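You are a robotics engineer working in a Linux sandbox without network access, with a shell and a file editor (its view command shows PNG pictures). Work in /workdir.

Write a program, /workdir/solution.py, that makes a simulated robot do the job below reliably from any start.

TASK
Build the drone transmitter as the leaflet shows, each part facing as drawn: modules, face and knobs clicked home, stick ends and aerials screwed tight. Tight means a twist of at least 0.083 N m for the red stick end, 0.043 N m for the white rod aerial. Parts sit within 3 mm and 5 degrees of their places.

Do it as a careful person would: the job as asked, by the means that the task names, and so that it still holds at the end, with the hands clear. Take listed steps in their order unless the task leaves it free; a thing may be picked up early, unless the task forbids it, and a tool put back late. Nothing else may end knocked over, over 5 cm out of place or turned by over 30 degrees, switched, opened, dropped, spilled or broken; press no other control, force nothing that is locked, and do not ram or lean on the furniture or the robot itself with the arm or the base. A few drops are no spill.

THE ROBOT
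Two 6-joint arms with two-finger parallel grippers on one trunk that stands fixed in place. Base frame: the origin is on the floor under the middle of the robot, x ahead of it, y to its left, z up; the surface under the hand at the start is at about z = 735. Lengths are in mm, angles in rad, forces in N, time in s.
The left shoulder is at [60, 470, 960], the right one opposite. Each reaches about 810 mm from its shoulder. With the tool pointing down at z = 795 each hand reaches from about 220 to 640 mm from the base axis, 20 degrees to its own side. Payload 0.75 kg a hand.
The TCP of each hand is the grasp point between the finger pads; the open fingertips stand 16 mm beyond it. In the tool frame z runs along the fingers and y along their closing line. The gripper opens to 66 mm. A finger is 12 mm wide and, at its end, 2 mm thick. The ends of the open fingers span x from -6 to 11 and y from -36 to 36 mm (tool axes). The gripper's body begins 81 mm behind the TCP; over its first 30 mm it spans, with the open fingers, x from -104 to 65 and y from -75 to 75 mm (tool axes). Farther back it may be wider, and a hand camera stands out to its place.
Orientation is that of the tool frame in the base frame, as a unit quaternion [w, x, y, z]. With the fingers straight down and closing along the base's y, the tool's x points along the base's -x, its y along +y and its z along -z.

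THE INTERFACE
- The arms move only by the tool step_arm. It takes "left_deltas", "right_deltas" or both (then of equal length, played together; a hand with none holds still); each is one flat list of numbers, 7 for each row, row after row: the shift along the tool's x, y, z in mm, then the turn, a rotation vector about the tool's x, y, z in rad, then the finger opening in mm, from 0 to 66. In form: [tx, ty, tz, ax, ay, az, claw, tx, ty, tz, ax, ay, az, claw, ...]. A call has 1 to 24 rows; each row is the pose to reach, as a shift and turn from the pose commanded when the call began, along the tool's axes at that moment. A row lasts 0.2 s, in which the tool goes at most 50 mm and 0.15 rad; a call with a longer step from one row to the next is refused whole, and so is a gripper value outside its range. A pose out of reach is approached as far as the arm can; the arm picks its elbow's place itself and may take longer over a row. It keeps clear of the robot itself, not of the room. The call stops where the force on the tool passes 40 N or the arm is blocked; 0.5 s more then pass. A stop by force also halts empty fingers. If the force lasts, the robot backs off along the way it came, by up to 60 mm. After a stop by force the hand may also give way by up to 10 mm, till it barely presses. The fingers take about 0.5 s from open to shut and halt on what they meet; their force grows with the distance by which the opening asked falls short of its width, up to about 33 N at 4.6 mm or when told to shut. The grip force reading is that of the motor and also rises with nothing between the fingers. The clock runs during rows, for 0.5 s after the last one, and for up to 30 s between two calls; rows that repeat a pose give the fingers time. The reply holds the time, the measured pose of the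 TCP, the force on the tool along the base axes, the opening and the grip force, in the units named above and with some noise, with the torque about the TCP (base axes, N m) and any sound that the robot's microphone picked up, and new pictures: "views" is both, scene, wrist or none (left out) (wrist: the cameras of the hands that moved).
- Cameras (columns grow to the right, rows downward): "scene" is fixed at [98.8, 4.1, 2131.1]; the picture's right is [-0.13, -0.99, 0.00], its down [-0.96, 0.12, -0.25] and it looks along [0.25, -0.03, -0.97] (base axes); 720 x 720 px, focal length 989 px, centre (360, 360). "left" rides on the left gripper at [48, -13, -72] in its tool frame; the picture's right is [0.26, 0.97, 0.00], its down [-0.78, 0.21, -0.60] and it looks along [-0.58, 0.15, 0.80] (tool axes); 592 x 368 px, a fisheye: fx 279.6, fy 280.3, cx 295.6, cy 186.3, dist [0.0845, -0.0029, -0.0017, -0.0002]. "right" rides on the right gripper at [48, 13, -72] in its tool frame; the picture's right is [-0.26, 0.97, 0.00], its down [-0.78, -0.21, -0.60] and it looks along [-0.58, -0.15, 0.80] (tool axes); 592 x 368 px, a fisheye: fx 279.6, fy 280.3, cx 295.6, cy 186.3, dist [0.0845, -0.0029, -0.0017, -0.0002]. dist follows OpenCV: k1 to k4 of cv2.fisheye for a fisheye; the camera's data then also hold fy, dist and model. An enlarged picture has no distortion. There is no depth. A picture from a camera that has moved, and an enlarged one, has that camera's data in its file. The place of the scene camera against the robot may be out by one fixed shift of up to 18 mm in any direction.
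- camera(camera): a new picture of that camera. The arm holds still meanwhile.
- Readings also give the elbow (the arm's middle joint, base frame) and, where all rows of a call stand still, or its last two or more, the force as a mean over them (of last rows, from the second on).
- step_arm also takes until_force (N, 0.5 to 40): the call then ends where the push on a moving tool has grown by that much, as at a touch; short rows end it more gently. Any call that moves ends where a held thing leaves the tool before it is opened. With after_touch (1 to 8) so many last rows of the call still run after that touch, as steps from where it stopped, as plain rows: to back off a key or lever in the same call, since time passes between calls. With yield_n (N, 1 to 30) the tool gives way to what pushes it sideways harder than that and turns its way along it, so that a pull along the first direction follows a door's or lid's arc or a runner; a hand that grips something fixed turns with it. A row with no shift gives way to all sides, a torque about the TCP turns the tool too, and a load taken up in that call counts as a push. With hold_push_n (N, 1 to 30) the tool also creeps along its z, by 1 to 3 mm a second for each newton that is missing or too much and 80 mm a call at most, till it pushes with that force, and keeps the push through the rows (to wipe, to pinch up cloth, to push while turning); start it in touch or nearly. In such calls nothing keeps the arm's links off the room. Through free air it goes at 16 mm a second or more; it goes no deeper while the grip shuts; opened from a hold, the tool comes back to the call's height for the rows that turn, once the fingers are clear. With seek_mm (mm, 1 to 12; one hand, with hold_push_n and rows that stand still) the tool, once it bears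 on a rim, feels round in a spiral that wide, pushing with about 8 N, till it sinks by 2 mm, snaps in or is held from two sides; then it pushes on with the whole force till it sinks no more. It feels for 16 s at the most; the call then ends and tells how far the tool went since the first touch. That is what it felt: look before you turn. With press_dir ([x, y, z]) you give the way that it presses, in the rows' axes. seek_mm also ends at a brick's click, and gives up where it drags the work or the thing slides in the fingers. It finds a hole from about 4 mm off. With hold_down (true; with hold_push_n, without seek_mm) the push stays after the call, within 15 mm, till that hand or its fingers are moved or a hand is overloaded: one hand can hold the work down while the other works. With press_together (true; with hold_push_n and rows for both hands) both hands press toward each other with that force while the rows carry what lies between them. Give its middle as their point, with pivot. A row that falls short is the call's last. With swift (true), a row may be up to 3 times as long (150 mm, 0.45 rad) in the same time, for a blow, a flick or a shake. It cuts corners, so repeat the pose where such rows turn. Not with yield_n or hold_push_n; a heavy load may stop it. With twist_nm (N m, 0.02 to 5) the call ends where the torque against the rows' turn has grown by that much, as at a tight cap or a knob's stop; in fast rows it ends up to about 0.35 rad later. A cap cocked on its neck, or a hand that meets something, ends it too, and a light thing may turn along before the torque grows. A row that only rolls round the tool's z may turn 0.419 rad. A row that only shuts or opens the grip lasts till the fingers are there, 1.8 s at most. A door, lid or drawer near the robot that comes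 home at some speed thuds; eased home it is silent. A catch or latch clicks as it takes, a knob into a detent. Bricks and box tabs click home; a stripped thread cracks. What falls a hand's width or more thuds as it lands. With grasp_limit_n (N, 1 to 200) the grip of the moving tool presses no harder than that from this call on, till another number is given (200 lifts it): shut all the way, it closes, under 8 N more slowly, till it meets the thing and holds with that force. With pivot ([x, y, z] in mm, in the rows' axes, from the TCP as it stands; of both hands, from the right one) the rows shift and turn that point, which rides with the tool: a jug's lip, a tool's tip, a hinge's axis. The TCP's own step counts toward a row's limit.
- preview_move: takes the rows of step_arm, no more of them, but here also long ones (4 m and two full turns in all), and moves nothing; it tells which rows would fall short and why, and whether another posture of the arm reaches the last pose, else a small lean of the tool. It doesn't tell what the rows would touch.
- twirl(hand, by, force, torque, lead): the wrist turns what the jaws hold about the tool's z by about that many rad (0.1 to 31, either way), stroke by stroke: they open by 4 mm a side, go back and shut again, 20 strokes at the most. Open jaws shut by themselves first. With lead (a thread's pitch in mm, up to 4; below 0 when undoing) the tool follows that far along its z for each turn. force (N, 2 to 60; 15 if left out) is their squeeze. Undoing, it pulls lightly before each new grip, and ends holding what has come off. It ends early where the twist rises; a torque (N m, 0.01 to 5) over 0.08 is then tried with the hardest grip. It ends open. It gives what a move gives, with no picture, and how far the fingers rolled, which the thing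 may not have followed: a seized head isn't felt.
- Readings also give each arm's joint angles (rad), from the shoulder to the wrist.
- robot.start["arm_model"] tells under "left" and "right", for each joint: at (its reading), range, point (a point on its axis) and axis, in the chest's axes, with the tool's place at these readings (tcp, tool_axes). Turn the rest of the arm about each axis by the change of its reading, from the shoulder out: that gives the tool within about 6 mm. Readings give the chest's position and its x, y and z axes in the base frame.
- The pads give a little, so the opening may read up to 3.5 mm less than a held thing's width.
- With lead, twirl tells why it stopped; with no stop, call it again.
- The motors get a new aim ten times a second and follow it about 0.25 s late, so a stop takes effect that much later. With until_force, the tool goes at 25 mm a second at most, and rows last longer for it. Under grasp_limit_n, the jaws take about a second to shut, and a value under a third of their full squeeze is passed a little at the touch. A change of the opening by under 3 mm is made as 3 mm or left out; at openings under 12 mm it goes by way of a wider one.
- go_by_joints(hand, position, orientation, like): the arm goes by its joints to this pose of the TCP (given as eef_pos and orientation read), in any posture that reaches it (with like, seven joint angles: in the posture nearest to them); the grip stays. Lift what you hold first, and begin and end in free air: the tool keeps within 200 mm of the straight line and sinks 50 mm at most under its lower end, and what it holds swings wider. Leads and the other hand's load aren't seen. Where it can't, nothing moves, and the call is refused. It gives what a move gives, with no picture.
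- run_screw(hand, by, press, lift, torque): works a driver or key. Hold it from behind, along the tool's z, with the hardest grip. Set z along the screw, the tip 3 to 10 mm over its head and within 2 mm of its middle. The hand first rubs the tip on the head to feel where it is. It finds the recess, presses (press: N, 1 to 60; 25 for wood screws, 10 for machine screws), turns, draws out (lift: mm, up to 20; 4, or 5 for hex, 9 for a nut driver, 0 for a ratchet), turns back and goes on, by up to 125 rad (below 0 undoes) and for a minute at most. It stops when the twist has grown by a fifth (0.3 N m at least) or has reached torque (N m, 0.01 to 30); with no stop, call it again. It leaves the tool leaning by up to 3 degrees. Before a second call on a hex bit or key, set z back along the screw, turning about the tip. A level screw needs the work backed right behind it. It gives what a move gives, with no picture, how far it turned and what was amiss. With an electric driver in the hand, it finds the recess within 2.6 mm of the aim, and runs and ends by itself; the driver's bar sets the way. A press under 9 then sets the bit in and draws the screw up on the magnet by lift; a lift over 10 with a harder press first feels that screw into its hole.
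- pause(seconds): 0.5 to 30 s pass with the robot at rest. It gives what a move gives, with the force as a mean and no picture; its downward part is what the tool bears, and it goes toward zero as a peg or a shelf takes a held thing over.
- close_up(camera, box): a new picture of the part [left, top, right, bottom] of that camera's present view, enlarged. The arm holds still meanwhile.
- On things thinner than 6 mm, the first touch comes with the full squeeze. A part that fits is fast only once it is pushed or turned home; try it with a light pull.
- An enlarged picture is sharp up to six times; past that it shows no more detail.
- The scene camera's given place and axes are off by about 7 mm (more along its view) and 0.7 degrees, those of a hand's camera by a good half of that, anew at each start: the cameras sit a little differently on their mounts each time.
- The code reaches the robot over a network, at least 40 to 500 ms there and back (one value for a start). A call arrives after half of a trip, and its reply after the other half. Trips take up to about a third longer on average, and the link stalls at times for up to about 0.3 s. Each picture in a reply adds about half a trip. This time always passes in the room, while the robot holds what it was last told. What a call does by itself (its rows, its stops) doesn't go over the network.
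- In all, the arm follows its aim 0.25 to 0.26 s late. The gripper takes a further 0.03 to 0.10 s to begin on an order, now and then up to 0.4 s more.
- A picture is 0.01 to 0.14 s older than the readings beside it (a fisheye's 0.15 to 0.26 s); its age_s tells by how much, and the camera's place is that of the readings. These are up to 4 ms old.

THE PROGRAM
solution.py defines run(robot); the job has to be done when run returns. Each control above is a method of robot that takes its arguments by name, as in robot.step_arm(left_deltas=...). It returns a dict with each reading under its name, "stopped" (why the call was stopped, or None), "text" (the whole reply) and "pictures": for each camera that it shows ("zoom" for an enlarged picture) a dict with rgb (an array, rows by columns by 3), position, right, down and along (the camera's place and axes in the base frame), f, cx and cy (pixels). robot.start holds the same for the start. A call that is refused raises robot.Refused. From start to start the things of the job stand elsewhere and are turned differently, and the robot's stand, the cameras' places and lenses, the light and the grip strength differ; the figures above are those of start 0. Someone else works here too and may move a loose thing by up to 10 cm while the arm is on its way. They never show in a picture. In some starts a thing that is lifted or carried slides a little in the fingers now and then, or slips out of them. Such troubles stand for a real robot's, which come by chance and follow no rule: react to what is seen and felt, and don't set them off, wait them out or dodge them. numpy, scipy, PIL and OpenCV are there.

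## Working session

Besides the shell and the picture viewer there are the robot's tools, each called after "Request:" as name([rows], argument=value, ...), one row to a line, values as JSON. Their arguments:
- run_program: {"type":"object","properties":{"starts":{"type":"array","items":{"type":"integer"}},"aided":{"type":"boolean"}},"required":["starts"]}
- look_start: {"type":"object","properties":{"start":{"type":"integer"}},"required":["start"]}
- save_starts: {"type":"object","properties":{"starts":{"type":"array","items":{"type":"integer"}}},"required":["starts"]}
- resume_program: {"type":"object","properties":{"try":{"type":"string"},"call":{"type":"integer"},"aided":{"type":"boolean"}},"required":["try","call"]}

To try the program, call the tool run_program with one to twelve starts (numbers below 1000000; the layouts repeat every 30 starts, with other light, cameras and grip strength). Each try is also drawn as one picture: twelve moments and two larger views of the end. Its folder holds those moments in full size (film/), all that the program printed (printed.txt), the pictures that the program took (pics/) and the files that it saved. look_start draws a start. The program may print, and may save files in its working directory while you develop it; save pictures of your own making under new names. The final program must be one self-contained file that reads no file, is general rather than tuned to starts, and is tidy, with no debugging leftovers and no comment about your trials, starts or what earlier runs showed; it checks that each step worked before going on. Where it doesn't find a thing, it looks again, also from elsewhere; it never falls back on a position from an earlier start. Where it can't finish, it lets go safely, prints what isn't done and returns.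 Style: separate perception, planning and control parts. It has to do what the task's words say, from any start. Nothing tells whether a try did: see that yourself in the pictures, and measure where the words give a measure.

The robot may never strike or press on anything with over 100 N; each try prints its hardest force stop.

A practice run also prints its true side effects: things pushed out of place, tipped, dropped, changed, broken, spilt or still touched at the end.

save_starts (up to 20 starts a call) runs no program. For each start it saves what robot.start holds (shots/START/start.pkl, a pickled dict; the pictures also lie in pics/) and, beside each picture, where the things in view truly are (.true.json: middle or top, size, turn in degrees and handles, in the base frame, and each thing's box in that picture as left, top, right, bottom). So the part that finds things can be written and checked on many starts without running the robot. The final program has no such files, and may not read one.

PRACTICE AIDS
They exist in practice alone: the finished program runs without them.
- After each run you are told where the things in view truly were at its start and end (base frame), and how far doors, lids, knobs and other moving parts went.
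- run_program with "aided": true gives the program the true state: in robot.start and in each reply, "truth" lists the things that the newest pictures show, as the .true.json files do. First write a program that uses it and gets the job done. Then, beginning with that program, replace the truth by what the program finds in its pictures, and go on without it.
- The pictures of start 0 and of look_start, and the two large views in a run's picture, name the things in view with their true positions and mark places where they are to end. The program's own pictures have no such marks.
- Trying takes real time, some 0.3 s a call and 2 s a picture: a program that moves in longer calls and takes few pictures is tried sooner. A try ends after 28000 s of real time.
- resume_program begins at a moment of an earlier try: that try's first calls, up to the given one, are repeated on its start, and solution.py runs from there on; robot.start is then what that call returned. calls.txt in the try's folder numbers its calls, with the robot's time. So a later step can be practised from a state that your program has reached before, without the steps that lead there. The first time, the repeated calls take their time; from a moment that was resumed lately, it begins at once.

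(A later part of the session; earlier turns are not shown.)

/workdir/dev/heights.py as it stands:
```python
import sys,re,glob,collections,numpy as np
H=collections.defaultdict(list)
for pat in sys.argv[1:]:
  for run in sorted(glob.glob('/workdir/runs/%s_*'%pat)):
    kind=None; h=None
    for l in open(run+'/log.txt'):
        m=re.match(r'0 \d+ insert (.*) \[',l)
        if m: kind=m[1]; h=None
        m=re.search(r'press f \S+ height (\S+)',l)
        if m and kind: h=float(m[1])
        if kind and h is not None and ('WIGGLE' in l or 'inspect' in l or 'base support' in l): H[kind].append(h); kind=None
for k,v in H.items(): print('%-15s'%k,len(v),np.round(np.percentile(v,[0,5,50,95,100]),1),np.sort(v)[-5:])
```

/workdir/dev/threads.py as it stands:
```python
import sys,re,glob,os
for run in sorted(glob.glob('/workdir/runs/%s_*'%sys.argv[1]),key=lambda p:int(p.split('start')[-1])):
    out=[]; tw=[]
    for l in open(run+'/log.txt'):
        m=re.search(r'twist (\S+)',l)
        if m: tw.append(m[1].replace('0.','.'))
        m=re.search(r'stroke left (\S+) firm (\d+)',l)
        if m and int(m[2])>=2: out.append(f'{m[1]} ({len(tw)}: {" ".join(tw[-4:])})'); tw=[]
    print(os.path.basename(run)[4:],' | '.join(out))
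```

Request:
run_program(starts=[90,91,93,95,97,99,101,103,104,107,108,109])

```text
start 90: the program ran to its end; ended at 2259 s after 1739 calls; force stops 0; side effects: none; picture: runs/042_start90/film.png
truly, at the start (base frame, mm): grey transmitter base middle [562.0, -70.0, 749.0], turned -30.0 degrees; green transmitter board middle [471.0, 98.0, 743.0], turned -75.0 degrees; teal transmitter battery middle [395.0, -94.0, 747.0], turned 27.0 degrees; control stick unit middle [667.0, 308.0, 762.0], turned 34.0 degrees; orange toggle switch unit middle [545.0, 272.0, 761.0], turned -176.0 degrees; silver vibration motor middle [381.0, 133.0, 748.0], turned -171.0 degrees; control stick unit middle [631.0, 155.0, 762.0], turned -92.0 degrees; orange toggle switch unit middle [395.0, 46.0, 761.0], turned -90.0 degrees; silver vibration motor middle [325.0, -137.0, 748.0], turned -176.0 degrees; blue display module middle [386.0, 292.0, 744.0], turned 163.0 degrees; silver radio module middle [637.0, 239.0, 744.0], turned -5.0 degrees; cream transmitter face middle [690.0, -339.0, 751.0], turned 161.0 degrees; red stick end middle [371.0, -212.0, 741.0], turned 86.0 degrees; yellow-topped knob middle [488.0, -314.0, 742.0], turned -69.0 degrees; white rod aerial middle [366.0, -319.0, 793.0], turned -120.0 degrees; red stick end middle [388.0, -38.0, 741.0], turned -87.0 degrees
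truly, at the end (base frame, mm): grey transmitter base middle [499.0, -328.0, 749.0], turned -13.0 degrees; green transmitter board middle [500.0, -325.0, 749.0], turned -13.0 degrees; teal transmitter battery middle [485.0, -384.0, 753.0], turned -14.0 degrees; control stick unit middle [549.0, -343.0, 768.0], turned -14.0 degrees; orange toggle switch unit middle [562.0, -302.0, 767.0], turned 167.0 degrees; silver vibration motor middle [541.0, -394.0, 754.0], turned 149.0 degrees; control stick unit middle [448.0, -319.0, 768.0], turned -14.0 degrees; orange toggle switch unit middle [453.0, -276.0, 767.0], turned -13.0 degrees; silver vibration motor middle [432.0, -367.0, 754.0], turned -86.0 degrees; blue display module middle [496.0, -342.0, 760.0], turned -13.0 degrees; silver radio module middle [504.0, -306.0, 759.0], turned -13.0 degrees; cream transmitter face middle [496.0, -339.0, 772.0], turned -13.0 degrees; red stick end middle [448.0, -319.0, 795.0], turned 85.0 degrees; yellow-topped knob middle [535.0, -294.0, 782.0], turned -94.0 degrees; white rod aerial middle [554.0, -269.0, 803.0], turned -88.0 degrees; red stick end middle [549.0, -343.0, 795.0], turned -84.0 degrees
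built

start 91: the program ran to its end; ended at 2283 s after 1590 calls; force stops 0; side effects: none; picture: runs/042_start91/film.png
truly, at the start (base frame, mm): grey transmitter base middle [513.0, -116.0, 749.0], turned 38.0 degrees; green transmitter board middle [543.0, 370.0, 743.0], turned -74.0 degrees; teal transmitter battery middle [365.0, 193.0, 747.0], turned -105.0 degrees; control stick unit middle [510.0, 98.0, 762.0], turned -161.0 degrees; orange toggle switch unit middle [323.0, 54.0, 761.0], turned -162.0 degrees; silver vibration motor middle [423.0, 354.0, 748.0], turned -155.0 degrees; control stick unit middle [614.0, 57.0, 762.0], turned -167.0 degrees; orange toggle switch unit middle [328.0, -86.0, 761.0], turned 97.0 degrees; silver vibration motor middle [450.0, 46.0, 748.0], turned 32.0 degrees; blue display module middle [642.0, 240.0, 744.0], turned 129.0 degrees; silver radio module middle [345.0, 4.0, 744.0], turned -174.0 degrees; cream transmitter face middle [532.0, -380.0, 751.0], turned 103.0 degrees; red stick end middle [371.0, 40.0, 741.0], turned -25.0 degrees; yellow-topped knob middle [394.0, -301.0, 742.0], turned -176.0 degrees; white rod aerial middle [379.0, -373.0, 793.0], turned -121.0 degrees; red stick end middle [304.0, -171.0, 741.0], turned 172.0 degrees
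truly, at the end (base frame, mm): grey transmitter base middle [406.0, -207.0, 749.0], turned 32.0 degrees; teal transmitter battery middle [437.0, -255.0, 753.0], turned 32.0 degrees; control stick unit middle [364.0, -236.0, 768.0], turned -148.0 degrees; orange toggle switch unit middle [432.0, -143.0, 767.0], turned -148.0 degrees; control stick unit middle [451.0, -181.0, 768.0], turned -148.0 degrees; orange toggle switch unit middle [337.0, -202.0, 767.0], turned 32.0 degrees; silver vibration motor middle [387.0, -282.0, 754.0], turned -102.0 degrees; blue display module middle [414.0, -219.0, 760.0], turned 33.0 degrees; silver radio module middle [394.0, -187.0, 759.0], turned -148.0 degrees; cream transmitter face middle [412.0, -216.0, 772.0], turned 32.0 degrees; red stick end middle [451.0, -181.0, 795.0], turned -58.0 degrees; yellow-topped knob middle [361.0, -186.0, 782.0], turned -128.0 degrees; white rod aerial middle [402.0, -126.0, 803.0], turned -104.0 degrees; red stick end middle [364.0, -236.0, 795.0], turned 129.0 degrees; yellow-topped knob middle [407.0, -157.0, 782.0], turned 147.0 degrees; white rod aerial middle [335.0, -168.0, 803.0], turned -103.0 degrees
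built

start 93: the program ran to its end; ended at 2942 s after 1804 calls; force stops 0; side effects: none; picture: runs/042_start93/film.png
truly, at the start (base frame, mm): grey transmitter base middle [544.0, 152.0, 749.0], turned 70.0 degrees; green transmitter board middle [357.0, 453.0, 743.0], turned 170.0 degrees; teal transmitter battery middle [294.0, 117.0, 747.0], turned -148.0 degrees; control stick unit middle [596.0, 383.0, 762.0], turned 80.0 degrees; orange toggle switch unit middle [302.0, 302.0, 761.0], turned 163.0 degrees; silver vibration motor middle [278.0, 217.0, 748.0], turned -164.0 degrees; control stick unit middle [384.0, 253.0, 762.0], turned 101.0 degrees; orange toggle switch unit middle [322.0, 538.0, 761.0], turned -23.0 degrees; silver vibration motor middle [368.0, 65.0, 748.0], turned 59.0 degrees; blue display module middle [474.0, 542.0, 744.0], turned -73.0 degrees; silver radio module middle [407.0, 49.0, 744.0], turned 99.0 degrees; cream transmitter face middle [505.0, -94.0, 751.0], turned 79.0 degrees; red stick end middle [280.0, -222.0, 741.0], turned 169.0 degrees; yellow-topped knob middle [306.0, -36.0, 742.0], turned -169.0 degrees; white rod aerial middle [426.0, -257.0, 793.0], turned -99.0 degrees; red stick end middle [344.0, -125.0, 741.0], turned 108.0 degrees
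truly, at the end (base frame, mm): grey transmitter base middle [356.0, -137.0, 749.0], turned 38.0 degrees; green transmitter board middle [354.0, -134.0, 749.0], turned 38.0 degrees; teal transmitter battery middle [391.0, -182.0, 753.0], turned 38.0 degrees; control stick unit middle [399.0, -107.0, 768.0], turned 37.0 degrees; orange toggle switch unit middle [287.0, -139.0, 767.0], turned -143.0 degrees; silver vibration motor middle [433.0, -145.0, 754.0], turned 174.0 degrees; control stick unit middle [316.0, -170.0, 768.0], turned -142.0 degrees; orange toggle switch unit middle [376.0, -71.0, 767.0], turned 37.0 degrees; silver vibration motor middle [344.0, -213.0, 754.0], turned -38.0 degrees; blue display module middle [365.0, -148.0, 760.0], turned 38.0 degrees; silver radio module middle [342.0, -119.0, 759.0], turned -143.0 degrees; cream transmitter face middle [362.0, -145.0, 772.0], turned 37.0 degrees; red stick end middle [399.0, -107.0, 795.0], turned 134.0 degrees; yellow-topped knob middle [352.0, -87.0, 782.0], turned -176.0 degrees; white rod aerial middle [345.0, -56.0, 803.0], turned -83.0 degrees; red stick end middle [316.0, -170.0, 795.0], turned -179.0 degrees
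built

start 95: the program ran to its end; ended at 2768 s after 1714 calls; force stops 0; side effects: none; picture: runs/042_start95/film.png
truly, at the start (base frame, mm): grey transmitter base middle [475.0, -131.0, 749.0], turned -178.0 degrees; green transmitter board middle [551.0, 59.0, 743.0], turned 9.0 degrees; teal transmitter battery middle [623.0, -123.0, 747.0], turned 41.0 degrees; control stick unit middle [482.0, 336.0, 762.0], turned 135.0 degrees; orange toggle switch unit middle [616.0, 121.0, 761.0], turned 87.0 degrees; silver vibration motor middle [491.0, 9.0, 748.0], turned -70.0 degrees; control stick unit middle [456.0, 80.0, 762.0], turned -17.0 degrees; orange toggle switch unit middle [304.0, 234.0, 761.0], turned -142.0 degrees; silver vibration motor middle [460.0, 234.0, 748.0], turned -118.0 degrees; blue display module middle [367.0, 73.0, 744.0], turned 48.0 degrees; silver radio module middle [397.0, -260.0, 744.0], turned 147.0 degrees; cream transmitter face middle [542.0, -358.0, 751.0], turned 37.0 degrees; red stick end middle [285.0, 46.0, 741.0], turned -93.0 degrees; yellow-topped knob middle [326.0, -122.0, 742.0], turned -97.0 degrees; white rod aerial middle [378.0, -366.0, 793.0], turned -95.0 degrees; red stick end middle [534.0, -17.0, 741.0], turned 113.0 degrees
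truly, at the end (base frame, mm): grey transmitter base middle [438.0, -219.0, 749.0], turned -168.0 degrees; green transmitter board middle [439.0, -223.0, 749.0], turned -168.0 degrees; control stick unit middle [387.0, -227.0, 768.0], turned -168.0 degrees; orange toggle switch unit middle [392.0, -270.0, 767.0], turned 12.0 degrees; silver vibration motor middle [482.0, -155.0, 754.0], turned 4.0 degrees; control stick unit middle [488.0, -206.0, 768.0], turned -168.0 degrees; orange toggle switch unit middle [501.0, -247.0, 767.0], turned -168.0 degrees; silver vibration motor middle [373.0, -178.0, 754.0], turned -136.0 degrees; blue display module middle [435.0, -205.0, 760.0], turned -168.0 degrees; silver radio module middle [443.0, -241.0, 759.0], turned -168.0 degrees; cream transmitter face middle [436.0, -209.0, 772.0], turned -168.0 degrees; red stick end middle [488.0, -206.0, 795.0], turned -71.0 degrees; yellow-topped knob middle [473.0, -254.0, 782.0], turned -145.0 degrees; white rod aerial middle [413.0, -296.0, 803.0], turned -64.0 degrees; red stick end middle [387.0, -227.0, 795.0], turned 139.0 degrees; yellow-topped knob middle [420.0, -266.0, 782.0], turned -132.0 degrees
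built

start 97: the program ran to its end; ended at 2374 s after 1674 calls; force stops 0; side effects: none; picture: runs/042_start97/film.png
truly, at the start (base frame, mm): grey transmitter base middle [481.0, -85.0, 749.0], turned -92.0 degrees; green transmitter board middle [588.0, 353.0, 743.0], turned 62.0 degrees; teal transmitter battery middle [332.0, 18.0, 747.0], turned 143.0 degrees; control stick unit middle [448.0, 146.0, 762.0], turned -126.0 degrees; orange toggle switch unit middle [581.0, 258.0, 761.0], turned 10.0 degrees; silver vibration motor middle [335.0, -161.0, 748.0], turned -31.0 degrees; control stick unit middle [548.0, 54.0, 762.0], turned -57.0 degrees; orange toggle switch unit middle [281.0, 115.0, 761.0], turned 120.0 degrees; silver vibration motor middle [505.0, 223.0, 748.0], turned 142.0 degrees; blue display module middle [329.0, 274.0, 744.0], turned -65.0 degrees; silver radio module middle [532.0, 122.0, 744.0], turned 42.0 degrees; cream transmitter face middle [522.0, -315.0, 751.0], turned -82.0 degrees; red stick end middle [370.0, 159.0, 741.0], turned 120.0 degrees; yellow-topped knob middle [291.0, -391.0, 742.0], turned 154.0 degrees; white rod aerial middle [374.0, -239.0, 793.0], turned -97.0 degrees; red stick end middle [407.0, -350.0, 741.0], turned 79.0 degrees
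truly, at the end (base frame, mm): grey transmitter base middle [511.0, -357.0, 749.0], turned -79.0 degrees; green transmitter board middle [514.0, -357.0, 749.0], turned -79.0 degrees; teal transmitter battery middle [455.0, -368.0, 753.0], turned -79.0 degrees; control stick unit middle [518.0, -409.0, 768.0], turned 101.0 degrees; orange toggle switch unit middle [561.0, -404.0, 767.0], turned -78.0 degrees; silver vibration motor middle [447.0, -313.0, 754.0], turned -65.0 degrees; control stick unit middle [498.0, -307.0, 768.0], turned -79.0 degrees; orange toggle switch unit middle [539.0, -294.0, 767.0], turned 101.0 degrees; silver vibration motor middle [469.0, -423.0, 754.0], turned 91.0 degrees; blue display module middle [497.0, -360.0, 760.0], turned -79.0 degrees; silver radio module middle [533.0, -353.0, 759.0], turned -79.0 degrees; cream transmitter face middle [500.0, -360.0, 772.0], turned -79.0 degrees; red stick end middle [518.0, -409.0, 795.0], turned 138.0 degrees; yellow-topped knob middle [546.0, -323.0, 782.0], turned -150.0 degrees; white rod aerial middle [588.0, -383.0, 803.0], turned -109.0 degrees; red stick end middle [498.0, -307.0, 795.0], turned 155.0 degrees
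built

start 99: the program ran to its end; ended at 2597 s after 1763 calls; force stops 0; side effects: none; picture: runs/042_start99/film.png
truly, at the start (base frame, mm): grey transmitter base middle [493.0, -79.0, 749.0], turned 23.0 degrees; green transmitter board middle [541.0, 237.0, 743.0], turned 46.0 degrees; teal transmitter battery middle [336.0, -65.0, 747.0], turned 137.0 degrees; control stick unit middle [312.0, 229.0, 762.0], turned -171.0 degrees; orange toggle switch unit middle [574.0, 119.0, 761.0], turned -27.0 degrees; silver vibration motor middle [411.0, 312.0, 748.0], turned 111.0 degrees; control stick unit middle [425.0, 138.0, 762.0], turned -38.0 degrees; orange toggle switch unit middle [493.0, 307.0, 761.0], turned 113.0 degrees; silver vibration motor middle [528.0, 109.0, 748.0], turned 75.0 degrees; blue display module middle [311.0, 119.0, 744.0], turned -139.0 degrees; silver radio module middle [620.0, 124.0, 744.0], turned -46.0 degrees; cream transmitter face middle [444.0, -474.0, 751.0], turned -180.0 degrees; red stick end middle [426.0, -250.0, 741.0], turned 177.0 degrees; yellow-topped knob middle [348.0, 62.0, 742.0], turned -38.0 degrees; white rod aerial middle [364.0, -304.0, 793.0], turned -107.0 degrees; red stick end middle [271.0, -67.0, 741.0], turned 56.0 degrees
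truly, at the end (base frame, mm): grey transmitter base middle [427.0, -188.0, 749.0], turned 35.0 degrees; green transmitter board middle [425.0, -185.0, 749.0], turned 35.0 degrees; teal transmitter battery middle [460.0, -235.0, 753.0], turned 35.0 degrees; control stick unit middle [471.0, -160.0, 768.0], turned -145.0 degrees; orange toggle switch unit middle [358.0, -187.0, 767.0], turned 35.0 degrees; silver vibration motor middle [504.0, -200.0, 754.0], turned 113.0 degrees; control stick unit middle [386.0, -220.0, 768.0], turned 35.0 degrees; orange toggle switch unit middle [450.0, -123.0, 767.0], turned 35.0 degrees; silver vibration motor middle [413.0, -264.0, 754.0], turned 52.0 degrees; blue display module middle [436.0, -200.0, 760.0], turned 35.0 degrees; silver radio module middle [414.0, -170.0, 759.0], turned -145.0 degrees; cream transmitter face middle [433.0, -197.0, 772.0], turned 35.0 degrees; red stick end middle [386.0, -220.0, 795.0], turned 16.0 degrees; yellow-topped knob middle [426.0, -139.0, 782.0], turned -19.0 degrees; white rod aerial middle [419.0, -108.0, 803.0], turned -86.0 degrees; red stick end middle [471.0, -160.0, 795.0], turned 132.0 degrees
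built

start 101: the program ran to its end; ended at 2835 s after 1759 calls; force stops 0; side effects: none; picture: runs/042_start101/film.png
truly, at the start (base frame, mm): grey transmitter base middle [581.0, -23.0, 749.0], turned 3.0 degrees; green transmitter board middle [654.0, 274.0, 743.0], turned 169.0 degrees; teal transmitter battery middle [441.0, 149.0, 747.0], turned 99.0 degrees; control stick unit middle [568.0, 109.0, 762.0], turned -9.0 degrees; orange toggle switch unit middle [305.0, 220.0, 761.0], turned 128.0 degrees; silver vibration motor middle [497.0, 316.0, 748.0], turned 104.0 degrees; control stick unit middle [362.0, 243.0, 762.0], turned 11.0 degrees; orange toggle switch unit middle [536.0, 190.0, 761.0], turned -133.0 degrees; silver vibration motor middle [452.0, 87.0, 748.0], turned -69.0 degrees; blue display module middle [485.0, 370.0, 744.0], turned 58.0 degrees; silver radio module middle [542.0, 349.0, 744.0], turned -75.0 degrees; cream transmitter face middle [377.0, -95.0, 751.0], turned 85.0 degrees; red stick end middle [385.0, 296.0, 741.0], turned 146.0 degrees; yellow-topped knob middle [341.0, -297.0, 742.0], turned 114.0 degrees; white rod aerial middle [465.0, -266.0, 793.0], turned -124.0 degrees; red stick end middle [352.0, -235.0, 741.0], turned 97.0 degrees
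truly, at the end (base frame, mm): grey transmitter base middle [377.0, -144.0, 749.0], turned 13.0 degrees; green transmitter board middle [377.0, -141.0, 749.0], turned 13.0 degrees; teal transmitter battery middle [390.0, -201.0, 753.0], turned 13.0 degrees; control stick unit middle [327.0, -158.0, 768.0], turned -167.0 degrees; orange toggle switch unit middle [313.0, -118.0, 767.0], turned 13.0 degrees; silver vibration motor middle [444.0, -184.0, 754.0], turned -33.0 degrees; control stick unit middle [428.0, -135.0, 768.0], turned 13.0 degrees; orange toggle switch unit middle [423.0, -93.0, 767.0], turned -167.0 degrees; silver vibration motor middle [334.0, -209.0, 754.0], turned -43.0 degrees; blue display module middle [381.0, -159.0, 760.0], turned 13.0 degrees; silver radio module middle [372.0, -122.0, 759.0], turned -167.0 degrees; cream transmitter face middle [379.0, -154.0, 772.0], turned 13.0 degrees; red stick end middle [428.0, -135.0, 795.0], turned 58.0 degrees; yellow-topped knob middle [342.0, -110.0, 782.0], turned 35.0 degrees; white rod aerial middle [400.0, -67.0, 803.0], turned -108.0 degrees; red stick end middle [327.0, -158.0, 795.0], turned -175.0 degrees
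built

start 103: the program ran to its end; ended at 2206 s after 1728 calls; force stops 1, the hardest at 40 N; side effects: none; picture: runs/042_start103/film.png
truly, at the start (base frame, mm): grey transmitter base middle [467.0, -116.0, 749.0], turned -94.0 degrees; green transmitter board middle [283.0, -139.0, 743.0], turned 67.0 degrees; teal transmitter battery middle [476.0, 206.0, 747.0], turned 36.0 degrees; control stick unit middle [415.0, 78.0, 762.0], turned -13.0 degrees; orange toggle switch unit middle [343.0, -13.0, 761.0], turned -5.0 degrees; silver vibration motor middle [548.0, 62.0, 748.0], turned -177.0 degrees; control stick unit middle [296.0, 93.0, 762.0], turned -172.0 degrees; orange toggle switch unit middle [303.0, -19.0, 761.0], turned 149.0 degrees; silver vibration motor middle [315.0, 193.0, 748.0], turned 152.0 degrees; blue display module middle [628.0, -55.0, 744.0], turned -162.0 degrees; silver radio module middle [477.0, 94.0, 744.0], turned 16.0 degrees; cream transmitter face middle [534.0, -374.0, 751.0], turned -179.0 degrees; red stick end middle [246.0, -69.0, 741.0], turned 105.0 degrees; yellow-topped knob middle [467.0, -254.0, 742.0], turned -31.0 degrees; white rod aerial middle [391.0, -453.0, 793.0], turned -95.0 degrees; red stick end middle [339.0, -231.0, 741.0], turned -106.0 degrees
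truly, at the end (base frame, mm): grey transmitter base middle [409.0, -198.0, 749.0], turned -109.0 degrees; green transmitter board middle [412.0, -199.0, 749.0], turned -109.0 degrees; teal transmitter battery middle [355.0, -179.0, 753.0], turned -109.0 degrees; control stick unit middle [389.0, -246.0, 768.0], turned 71.0 degrees; orange toggle switch unit middle [429.0, -264.0, 767.0], turned 71.0 degrees; silver vibration motor middle [339.0, -233.0, 754.0], turned 117.0 degrees; control stick unit middle [423.0, -148.0, 768.0], turned -109.0 degrees; orange toggle switch unit middle [465.0, -158.0, 767.0], turned 71.0 degrees; silver vibration motor middle [376.0, -127.0, 754.0], turned -95.0 degrees; blue display module middle [395.0, -193.0, 760.0], turned -109.0 degrees; silver radio module middle [430.0, -205.0, 759.0], turned -109.0 degrees; cream transmitter face middle [399.0, -194.0, 772.0], turned -109.0 degrees; red stick end middle [389.0, -246.0, 795.0], turned 169.0 degrees; yellow-topped knob middle [439.0, -237.0, 782.0], turned 26.0 degrees; white rod aerial middle [462.0, -258.0, 803.0], turned -49.0 degrees; red stick end middle [423.0, -148.0, 795.0], turned -88.0 degrees
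built

start 104: the program ran to its end; ended at 2392 s after 1600 calls; force stops 0; side effects: none; picture: runs/042_start104/film.png
truly, at the start (base frame, mm): grey transmitter base middle [479.0, -85.0, 749.0], turned -108.0 degrees; green transmitter board middle [378.0, 205.0, 743.0], turned -86.0 degrees; teal transmitter battery middle [690.0, 206.0, 747.0], turned -34.0 degrees; control stick unit middle [389.0, 308.0, 762.0], turned -20.0 degrees; orange toggle switch unit middle [371.0, 90.0, 761.0], turned -179.0 degrees; silver vibration motor middle [322.0, 116.0, 748.0], turned -82.0 degrees; control stick unit middle [637.0, -111.0, 762.0], turned -113.0 degrees; orange toggle switch unit middle [672.0, 147.0, 761.0], turned -54.0 degrees; silver vibration motor middle [374.0, -370.0, 748.0], turned -119.0 degrees; blue display module middle [529.0, 206.0, 744.0], turned -90.0 degrees; silver radio module middle [451.0, 232.0, 744.0], turned -64.0 degrees; cream transmitter face middle [590.0, -450.0, 751.0], turned 136.0 degrees; red stick end middle [342.0, -37.0, 741.0], turned 81.0 degrees; yellow-topped knob middle [391.0, -308.0, 742.0], turned 157.0 degrees; white rod aerial middle [361.0, -496.0, 793.0], turned -107.0 degrees; red stick end middle [343.0, -155.0, 741.0], turned 104.0 degrees
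truly, at the end (base frame, mm): grey transmitter base middle [395.0, -189.0, 749.0], turned -110.0 degrees; green transmitter board middle [398.0, -190.0, 749.0], turned -110.0 degrees; teal transmitter battery middle [341.0, -169.0, 753.0], turned -110.0 degrees; control stick unit middle [374.0, -237.0, 768.0], turned -111.0 degrees; orange toggle switch unit middle [452.0, -151.0, 767.0], turned 69.0 degrees; silver vibration motor middle [325.0, -222.0, 754.0], turned -9.0 degrees; control stick unit middle [411.0, -140.0, 768.0], turned 69.0 degrees; orange toggle switch unit middle [413.0, -256.0, 767.0], turned 70.0 degrees; silver vibration motor middle [364.0, -117.0, 754.0], turned -50.0 degrees; blue display module middle [381.0, -184.0, 760.0], turned -110.0 degrees; silver radio module middle [416.0, -197.0, 759.0], turned -111.0 degrees; cream transmitter face middle [385.0, -185.0, 772.0], turned -110.0 degrees; red stick end middle [374.0, -237.0, 795.0], turned -65.0 degrees; yellow-topped knob middle [443.0, -178.0, 782.0], turned 152.0 degrees; white rod aerial middle [447.0, -251.0, 803.0], turned -51.0 degrees; red stick end middle [411.0, -140.0, 795.0], turned 149.0 degrees
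built

start 107: the program ran to its end; ended at 2339 s after 1834 calls; force stops 0; side effects: none; picture: runs/042_start107/film.png
truly, at the start (base frame, mm): grey transmitter base middle [554.0, -71.0, 749.0], turned 67.0 degrees; green transmitter board middle [655.0, 368.0, 743.0], turned 158.0 degrees; teal transmitter battery middle [667.0, 141.0, 747.0], turned 135.0 degrees; control stick unit middle [521.0, 170.0, 762.0], turned 130.0 degrees; orange toggle switch unit middle [466.0, 377.0, 761.0], turned 44.0 degrees; silver vibration motor middle [382.0, 111.0, 748.0], turned -48.0 degrees; control stick unit middle [345.0, 170.0, 762.0], turned -146.0 degrees; orange toggle switch unit middle [422.0, 159.0, 761.0], turned -26.0 degrees; silver vibration motor middle [552.0, 105.0, 748.0], turned -165.0 degrees; blue display module middle [305.0, 313.0, 744.0], turned 53.0 degrees; silver radio module middle [402.0, 55.0, 744.0], turned 169.0 degrees; cream transmitter face middle [562.0, -373.0, 751.0], turned -102.0 degrees; red stick end middle [293.0, -285.0, 741.0], turned 46.0 degrees; yellow-topped knob middle [344.0, -323.0, 742.0], turned 54.0 degrees; white rod aerial middle [419.0, -310.0, 793.0], turned -97.0 degrees; red stick end middle [292.0, -36.0, 741.0], turned 18.0 degrees
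truly, at the end (base frame, mm): grey transmitter base middle [378.0, -157.0, 749.0], turned 31.0 degrees; green transmitter board middle [377.0, -154.0, 749.0], turned 31.0 degrees; teal transmitter battery middle [408.0, -207.0, 753.0], turned 31.0 degrees; control stick unit middle [424.0, -133.0, 768.0], turned 30.0 degrees; orange toggle switch unit middle [406.0, -94.0, 767.0], turned 30.0 degrees; silver vibration motor middle [358.0, -232.0, 754.0], turned -149.0 degrees; control stick unit middle [335.0, -186.0, 768.0], turned -149.0 degrees; orange toggle switch unit middle [309.0, -151.0, 767.0], turned -149.0 degrees; silver vibration motor middle [454.0, -175.0, 754.0], turned -164.0 degrees; blue display module middle [386.0, -170.0, 760.0], turned 31.0 degrees; silver radio module middle [367.0, -138.0, 759.0], turned -148.0 degrees; cream transmitter face middle [383.0, -166.0, 772.0], turned 30.0 degrees; red stick end middle [424.0, -133.0, 795.0], turned 142.0 degrees; yellow-topped knob middle [334.0, -135.0, 782.0], turned 109.0 degrees; white rod aerial middle [376.0, -76.0, 803.0], turned -75.0 degrees; red stick end middle [335.0, -186.0, 795.0], turned -171.0 degrees
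built

start 108: the program ran to its end; ended at 2614 s after 1691 calls; force stops 0; side effects: none; picture: runs/042_start108/film.png
truly, at the start (base frame, mm): grey transmitter base middle [587.0, -17.0, 749.0], turned 77.0 degrees; green transmitter board middle [601.0, 271.0, 743.0], turned 64.0 degrees; teal transmitter battery middle [352.0, 295.0, 747.0], turned 73.0 degrees; control stick unit middle [361.0, 96.0, 762.0], turned -13.0 degrees; orange toggle switch unit middle [447.0, 105.0, 761.0], turned 154.0 degrees; silver vibration motor middle [425.0, -61.0, 748.0], turned 160.0 degrees; control stick unit middle [428.0, 405.0, 762.0], turned 3.0 degrees; orange toggle switch unit middle [304.0, 113.0, 761.0], turned 7.0 degrees; silver vibration motor middle [288.0, -99.0, 748.0], turned -155.0 degrees; blue display module middle [512.0, 207.0, 744.0], turned -34.0 degrees; silver radio module middle [580.0, 143.0, 744.0], turned -74.0 degrees; cream transmitter face middle [579.0, -279.0, 751.0], turned -4.0 degrees; red stick end middle [325.0, -346.0, 741.0], turned 103.0 degrees; yellow-topped knob middle [453.0, -131.0, 742.0], turned 14.0 degrees; white rod aerial middle [423.0, -292.0, 793.0], turned -80.0 degrees; red stick end middle [347.0, 170.0, 741.0], turned 99.0 degrees
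truly, at the end (base frame, mm): grey transmitter base middle [377.0, -152.0, 749.0], turned 31.0 degrees; green transmitter board middle [375.0, -149.0, 749.0], turned 31.0 degrees; teal transmitter battery middle [407.0, -201.0, 753.0], turned 31.0 degrees; control stick unit middle [334.0, -181.0, 768.0], turned 32.0 degrees; orange toggle switch unit middle [404.0, -88.0, 767.0], turned -149.0 degrees; silver vibration motor middle [357.0, -227.0, 754.0], turned 14.0 degrees; control stick unit middle [422.0, -127.0, 768.0], turned 31.0 degrees; orange toggle switch unit middle [308.0, -146.0, 767.0], turned 31.0 degrees; silver vibration motor middle [453.0, -168.0, 754.0], turned -122.0 degrees; blue display module middle [384.0, -164.0, 760.0], turned 31.0 degrees; silver radio module middle [365.0, -132.0, 759.0], turned 31.0 degrees; cream transmitter face middle [382.0, -161.0, 772.0], turned 31.0 degrees; red stick end middle [334.0, -181.0, 795.0], turned -180.0 degrees; yellow-topped knob middle [379.0, -103.0, 782.0], turned 2.0 degrees; white rod aerial middle [374.0, -71.0, 803.0], turned -60.0 degrees; red stick end middle [422.0, -127.0, 795.0], turned 72.0 degrees
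built

start 109: the program ran to its end; ended at 2350 s after 1754 calls; force stops 0; side effects: none; picture: runs/042_start109/film.png
truly, at the start (base frame, mm): grey transmitter base middle [478.0, -85.0, 749.0], turned -87.0 degrees; green transmitter board middle [403.0, 116.0, 743.0], turned -112.0 degrees; teal transmitter battery middle [392.0, 277.0, 747.0], turned 30.0 degrees; control stick unit middle [650.0, 296.0, 762.0], turned -70.0 degrees; orange toggle switch unit middle [466.0, 245.0, 761.0], turned 75.0 degrees; silver vibration motor middle [580.0, 265.0, 748.0], turned -154.0 degrees; control stick unit middle [620.0, 68.0, 762.0], turned -69.0 degrees; orange toggle switch unit middle [529.0, 218.0, 761.0], turned -103.0 degrees; silver vibration motor middle [294.0, -34.0, 748.0], turned 27.0 degrees; blue display module middle [606.0, -74.0, 744.0], turned -121.0 degrees; silver radio module middle [409.0, 334.0, 744.0], turned 22.0 degrees; cream transmitter face middle [593.0, -310.0, 751.0], turned -114.0 degrees; red stick end middle [406.0, -208.0, 741.0], turned -150.0 degrees; yellow-topped knob middle [330.0, -177.0, 742.0], turned -77.0 degrees; white rod aerial middle [438.0, -349.0, 793.0], turned -97.0 degrees; red stick end middle [614.0, -171.0, 741.0], turned -102.0 degrees
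truly, at the end (base frame, mm): grey transmitter base middle [376.0, -183.0, 749.0], turned -92.0 degrees; green transmitter board middle [380.0, -183.0, 749.0], turned -92.0 degrees; teal transmitter battery middle [319.0, -181.0, 753.0], turned -92.0 degrees; control stick unit middle [371.0, -235.0, 768.0], turned 87.0 degrees; orange toggle switch unit middle [419.0, -129.0, 767.0], turned 87.0 degrees; silver vibration motor middle [320.0, -237.0, 754.0], turned 156.0 degrees; control stick unit middle [376.0, -131.0, 768.0], turned -93.0 degrees; orange toggle switch unit middle [414.0, -241.0, 767.0], turned -93.0 degrees; silver vibration motor middle [325.0, -125.0, 754.0], turned 25.0 degrees; blue display module middle [362.0, -183.0, 760.0], turned -92.0 degrees; silver radio module middle [399.0, -184.0, 759.0], turned 87.0 degrees; cream transmitter face middle [366.0, -183.0, 772.0], turned -92.0 degrees; red stick end middle [376.0, -131.0, 795.0], turned 19.0 degrees; yellow-topped knob middle [418.0, -158.0, 782.0], turned -22.0 degrees; white rod aerial middle [445.0, -226.0, 803.0], turned -92.0 degrees; red stick end middle [371.0, -235.0, 795.0], turned -28.0 degrees
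built
```

```bash
cd /workdir; python3 dev/sum.py 042 | cut -c1-900; python3 dev/threads.py 042 2>&1 | cut -c1-200 | head -16;  python3 dev/heights.py 042 2>&1 | cut -c1-200 | head -16
```

```text
042_start90 (17) 80:knob is not where it was; END 1739 calls, t 2259 cpu 48
042_start91 (17) 346:WIGGLE; 804:stick unit slipped; END 1590 calls, t 2283 cpu 48
042_start93 (17) 509:WIGGLE; END 1804 calls, t 2942 cpu 53
042_start95 (17) 1022:WIGGLE; END 1714 calls, t 2768 cpu 49
042_start97 (17) 358:radio module is not where it was; END 1674 calls, t 2374 cpu 51
042_start99 (17) END 1763 calls, t 2596 cpu 48
042_start101 (17) END 1759 calls, t 2835 cpu 51
042_start103 (17) 295:STOP(the force on the tool passed its l); 298:board was not gripped well; 550:motor is not where it was; 1078:WIGGLE; END 1728 calls, t 2206 cpu 51
042_start104 (17) 410:display module is not where it was; 415:rummage display module [68]; 420:rummage None; END 1600 calls, t 2392 cpu 46
042_start107 (17) 146:battery is not where it was; 152:rummage battery [0]; 490:insp radio module s0.72 [-0.4 1.7 -1.0|2.0 1.3 0.7]; END 1834 calls, t 2339 cpu 57
042_start108 (17) 223:battery is not where it was; 229:rummage battery [73, 0]; 233:rummage [326.2 232.3 745.9] [0.0 -0.0 1.0]; 811:insp toggle switch s0.49 [-1.1 -0.0 2.6|-0.4 0.6 -0.2]; END 1691 calls, t 2614 cpu 51
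042_start109 (17) END 1754 calls, t 2350 cpu 50
start90 -0.37 (6: .07 .05 .14 .13) | -0.63 (3: .14 .20 .23) | -0.36 (6: .05 .02 .08 .24) | -0.89 (6: .00 -.01 .08 .23) | -0.18 (4: .09 .15 .07 .17) | -0.19 (4: .04 .09 .13 .12)
start91 -0.04 (4: .09 .22 .30 .27) | 0.02 (4: .10 .17 .15 .22) | -0.38 (6: .07 .07 .13 .13) | -0.10 (3: .09 .09 .10)
start93 -0.09 (3: .13 .17 .18) | -0.27 (5: .12 .17 .17 .27) | -0.19 (4: .08 .12 .15 .13) | -0.09 (3: .09 .14 .16)
start95 -0.29 (5: .11 .15 .14 .18) | -0.37 (6: .11 .18 .27 .21) | -0.18 (4: .09 .05 .09 .09) | -0.37 (6: .08 .10 .12 .18)
start97 -0.10 (4: .11 .17 .20 .26) | -0.09 (3: .15 .16 .17) | -0.10 (3: .17 .10 .10) | -0.20 (4: .08 .11 .13 .17)
start99 -0.19 (4: .04 .20 .18 .20) | 0.15 (3: .15 .14 .28) | -0.36 (6: .03 .08 .14 .16) | -0.28 (5: .09 .10 .07 .09)
start101 -0.12 (5: .09 .14 .13 .14) | -0.37 (6: .10 .13 .18 .17) | -0.10 (3: .13 .15 .10) | -0.18 (4: .08 .10 .11 .09)
start103 -0.27 (5: .12 .26 .22 .16) | -0.06 (6: .12 .16 .16 .14) | -0.09 (3: .10 .16 .13) | -0.37 (6: .08 .09 .08 .11) | -0.72 (4: .07 .20 .15 .09)
start104 -0.36 (6: .11 .17 .18 .23) | -0.16 (5: .11 .14 .17 .17) | -0.19 (4: .06 .12 .17 .12) | -0.18 (4: .09 .07 .15 .12)
start107 -0.03 (4: .09 .19 .17 .25) | -0.36 (6: -.03 -.01 .20 .26) | -0.61 (3: .26 .22 .16) | -0.09 (3: .11 .15 .12) | -0.19 (4: .12 .11 .08 .16)
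start108 0.03 (4: .14 .06 .20 .14) | -0.18 (6: .08 .14 .08 .17) | -0.44 (3: .15 .20 .18) | -0.36 (6: .08 .12 .11 .22) | -0.18 (4: .07 .12 .14 .14)
start109 -0.67 (12: .11 .11 .07 .00) | -0.28 (6: .04 .11 .18 .24) | -0.82 (6: .12 .05 .04 .11) | -0.28 (5: .08 .06 .09 .11) | -0.28 (5: .09 .07 .09 .16)
battery         12 [-0.2 -0.2  0.2  0.5  0.6] [0.3 0.4 0.4 0.5 0.6]
board           12 [-0.9 -0.8 -0.6  0.1  0.2] [-0.4 -0.2 -0.1  0.1  0.2]
radio module    12 [-0.9 -0.7 -0.1  5.8  6.8] [0.4 1.1 2.  4.9 6.8]
display module  12 [-0.8 -0.8 -0.6 -0.2 -0.2] [-0.5 -0.4 -0.4 -0.2 -0.2]
motor           24 [-1.3 -1.2 -0.2  0.5  0.6] [0.1 0.2 0.3 0.5 0.6]
toggle switch   24 [-0.5 -0.4  0.3  1.   1.3] [0.9 0.9 0.9 1.  1.3]
stick unit      24 [0.6 0.7 1.  1.5 1.5] [1.3 1.4 1.4 1.5 1.5]
face            12 [-1.4 -1.2 -0.6 -0.1  0. ] [-0.5 -0.4 -0.3 -0.1 -0. ]
knob            24 [-2.1 -1.9 -1.   3.3  4.6] [-0.7 -0.7 -0.5  4.   4.6]
stick end       24 [-0.1  0.1  0.8  1.3  1.3] [1.2 1.3 1.3 1.3 1.3]
aerial          24 [0.1 0.9 3.5 4.1 4.8] [4.  4.  4.1 4.1 4.8]
```

```bash
cd /workdir && W=170 dev/lg 042_start103 1 280 302 | head -30; cat dev/threads.py dev/heights.py; grep -n "stroke left\|twist \|insert stick end" runs/042_start109/log.txt | sed -n 1,32p | cut -c1-120
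```

```text
283   locate board [0.4 0.2 0.0 | 0.0 0.0 0.0]
286   locate board [-0.1 -0.1 0.2 | -0.1 0.0 -0.1]
291   at grip [-0.2 -0.5 -0.3 | -0.4 -0.2 0.4]
292   press f 0 height -1.4 miss [-0.8 0.5 1.4 | -0.2 -0.1 0.1] F [-3.0 -2.5 8.2] gap 35.10 wait 0
293   press f 0 height -1.5 miss [-0.9 0.5 1.5 | -0.2 -0.1 0.1] F [-4.0 -5.0 8.9] gap 35.10 wait 0
294   press f 2 height -1.5 miss [-1.0 0.5 1.5 | -0.2 -0.1 0.1] F [-2.7 -3.0 13.0] gap 35.10 wait 0
295 REPLY step_arm stopped in row 1 (right hand): the force on the tool passed its limit at 40 N (the readings are from after the stop); the commanded pose is now the m
295   gap 23.3 of 20.0 [-1.2 0.2 1.4 | -0.3 -0.0 0.4]
298 SETBACK the board was not gripped well
301 CHECKPOINT t 356 cpu 12
301 take right board [288.0 -138.8 742.5] lean 0 cost 1.8
import sys,re,glob,os
for run in sorted(glob.glob('/workdir/runs/%s_*'%sys.argv[1]),key=lambda p:int(p.split('start')[-1])):
    out=[]; tw=[]
    for l in open(run+'/log.txt'):
        m=re.search(r'twist (\S+)',l)
        if m: tw.append(m[1].replace('0.','.'))
        m=re.search(r'stroke left (\S+) firm (\d+)',l)
        if m and int(m[2])>=2: out.append(f'{m[1]} ({len(tw)}: {" ".join(tw[-4:])})'); tw=[]
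    print(os.path.basename(run)[4:],' | '.join(out))
import sys,re,glob,collections,numpy as np
H=collections.defaultdict(list)
for pat in sys.argv[1:]:
  for run in sorted(glob.glob('/workdir/runs/%s_*'%pat)):
    kind=None; h=None
    for l in open(run+'/log.txt'):
        m=re.match(r'0 \d+ insert (.*) \[',l)
        if m: kind=m[1]; h=None
        m=re.search(r'press f \S+ height (\S+)',l)
        if m and kind: h=float(m[1])
        if kind and h is not None and ('WIGGLE' in l or 'inspect' in l or 'base support' in l): H[kind].append(h); kind=None
for k,v in H.items(): print('%-15s'%k,len(v),np.round(np.percentile(v,[0,5,50,95,100]),1),np.sort(v)[-5:])
927:0 1220 insert stick end [-52.0 8.0 50.6]
951:0 1260   stroke left 16.56 firm 0 gap 11.90 [0.1 0.4 0.0]
956:0 1270   stroke left 11.18 firm 0 gap 11.90 [0.5 0.2 -0.6]
959:0 1278   stroke left 5.79 firm 0 gap 11.70 [0.2 0.7 0.5]
967:0 1291   stroke left 0.41 firm 0 gap 11.20 [-0.4 -2.1 -1.2]
970:1 1299   twist 0.04
971:1 1300   twist 0.02
972:1 1301   twist 0.04
973:1 1302   twist 0.08
974:1 1303   twist 0.10
975:1 1304   twist 0.15
976:0 1304   stroke left -0.12 firm 1 gap 11.20 [-0.3 1.0 0.4]
980:1 1313   twist 0.18
981:1 1314   twist 0.16
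982:1 1315   twist 0.11
983:1 1316   twist 0.11
984:1 1317   twist 0.07
985:1 1318   twist 0.00
986:0 1318   stroke left -0.67 firm 3 gap 11.60 [0.1 -0.1 0.5]
1059:0 1413 insert stick end [52.0 8.0 50.6]
1089:0 1457   stroke left 16.37 firm 0 gap 11.60 [0.9 -0.0 0.1]
1091:0 1464   stroke left 10.99 firm 0 gap 11.70 [0.7 -0.3 -0.4]
1093:0 1471   stroke left 5.61 firm 0 gap 11.90 [1.0 -0.1 -1.1]
1099:0 1482   stroke left 0.25 firm 0 gap 11.70 [-0.5 -2.7 -0.1]
1103:1 1491   twist 0.08
1104:1 1492   twist 0.09
1105:1 1493   twist 0.04
1106:1 1494   twist 0.11
1107:1 1495   twist 0.18
1108:1 1496   twist 0.24
1109:0 1496   stroke left -0.28 firm 2 gap 11.20 [0.0 0.3 -0.6]
1112:1 1504   twist 0.19
```

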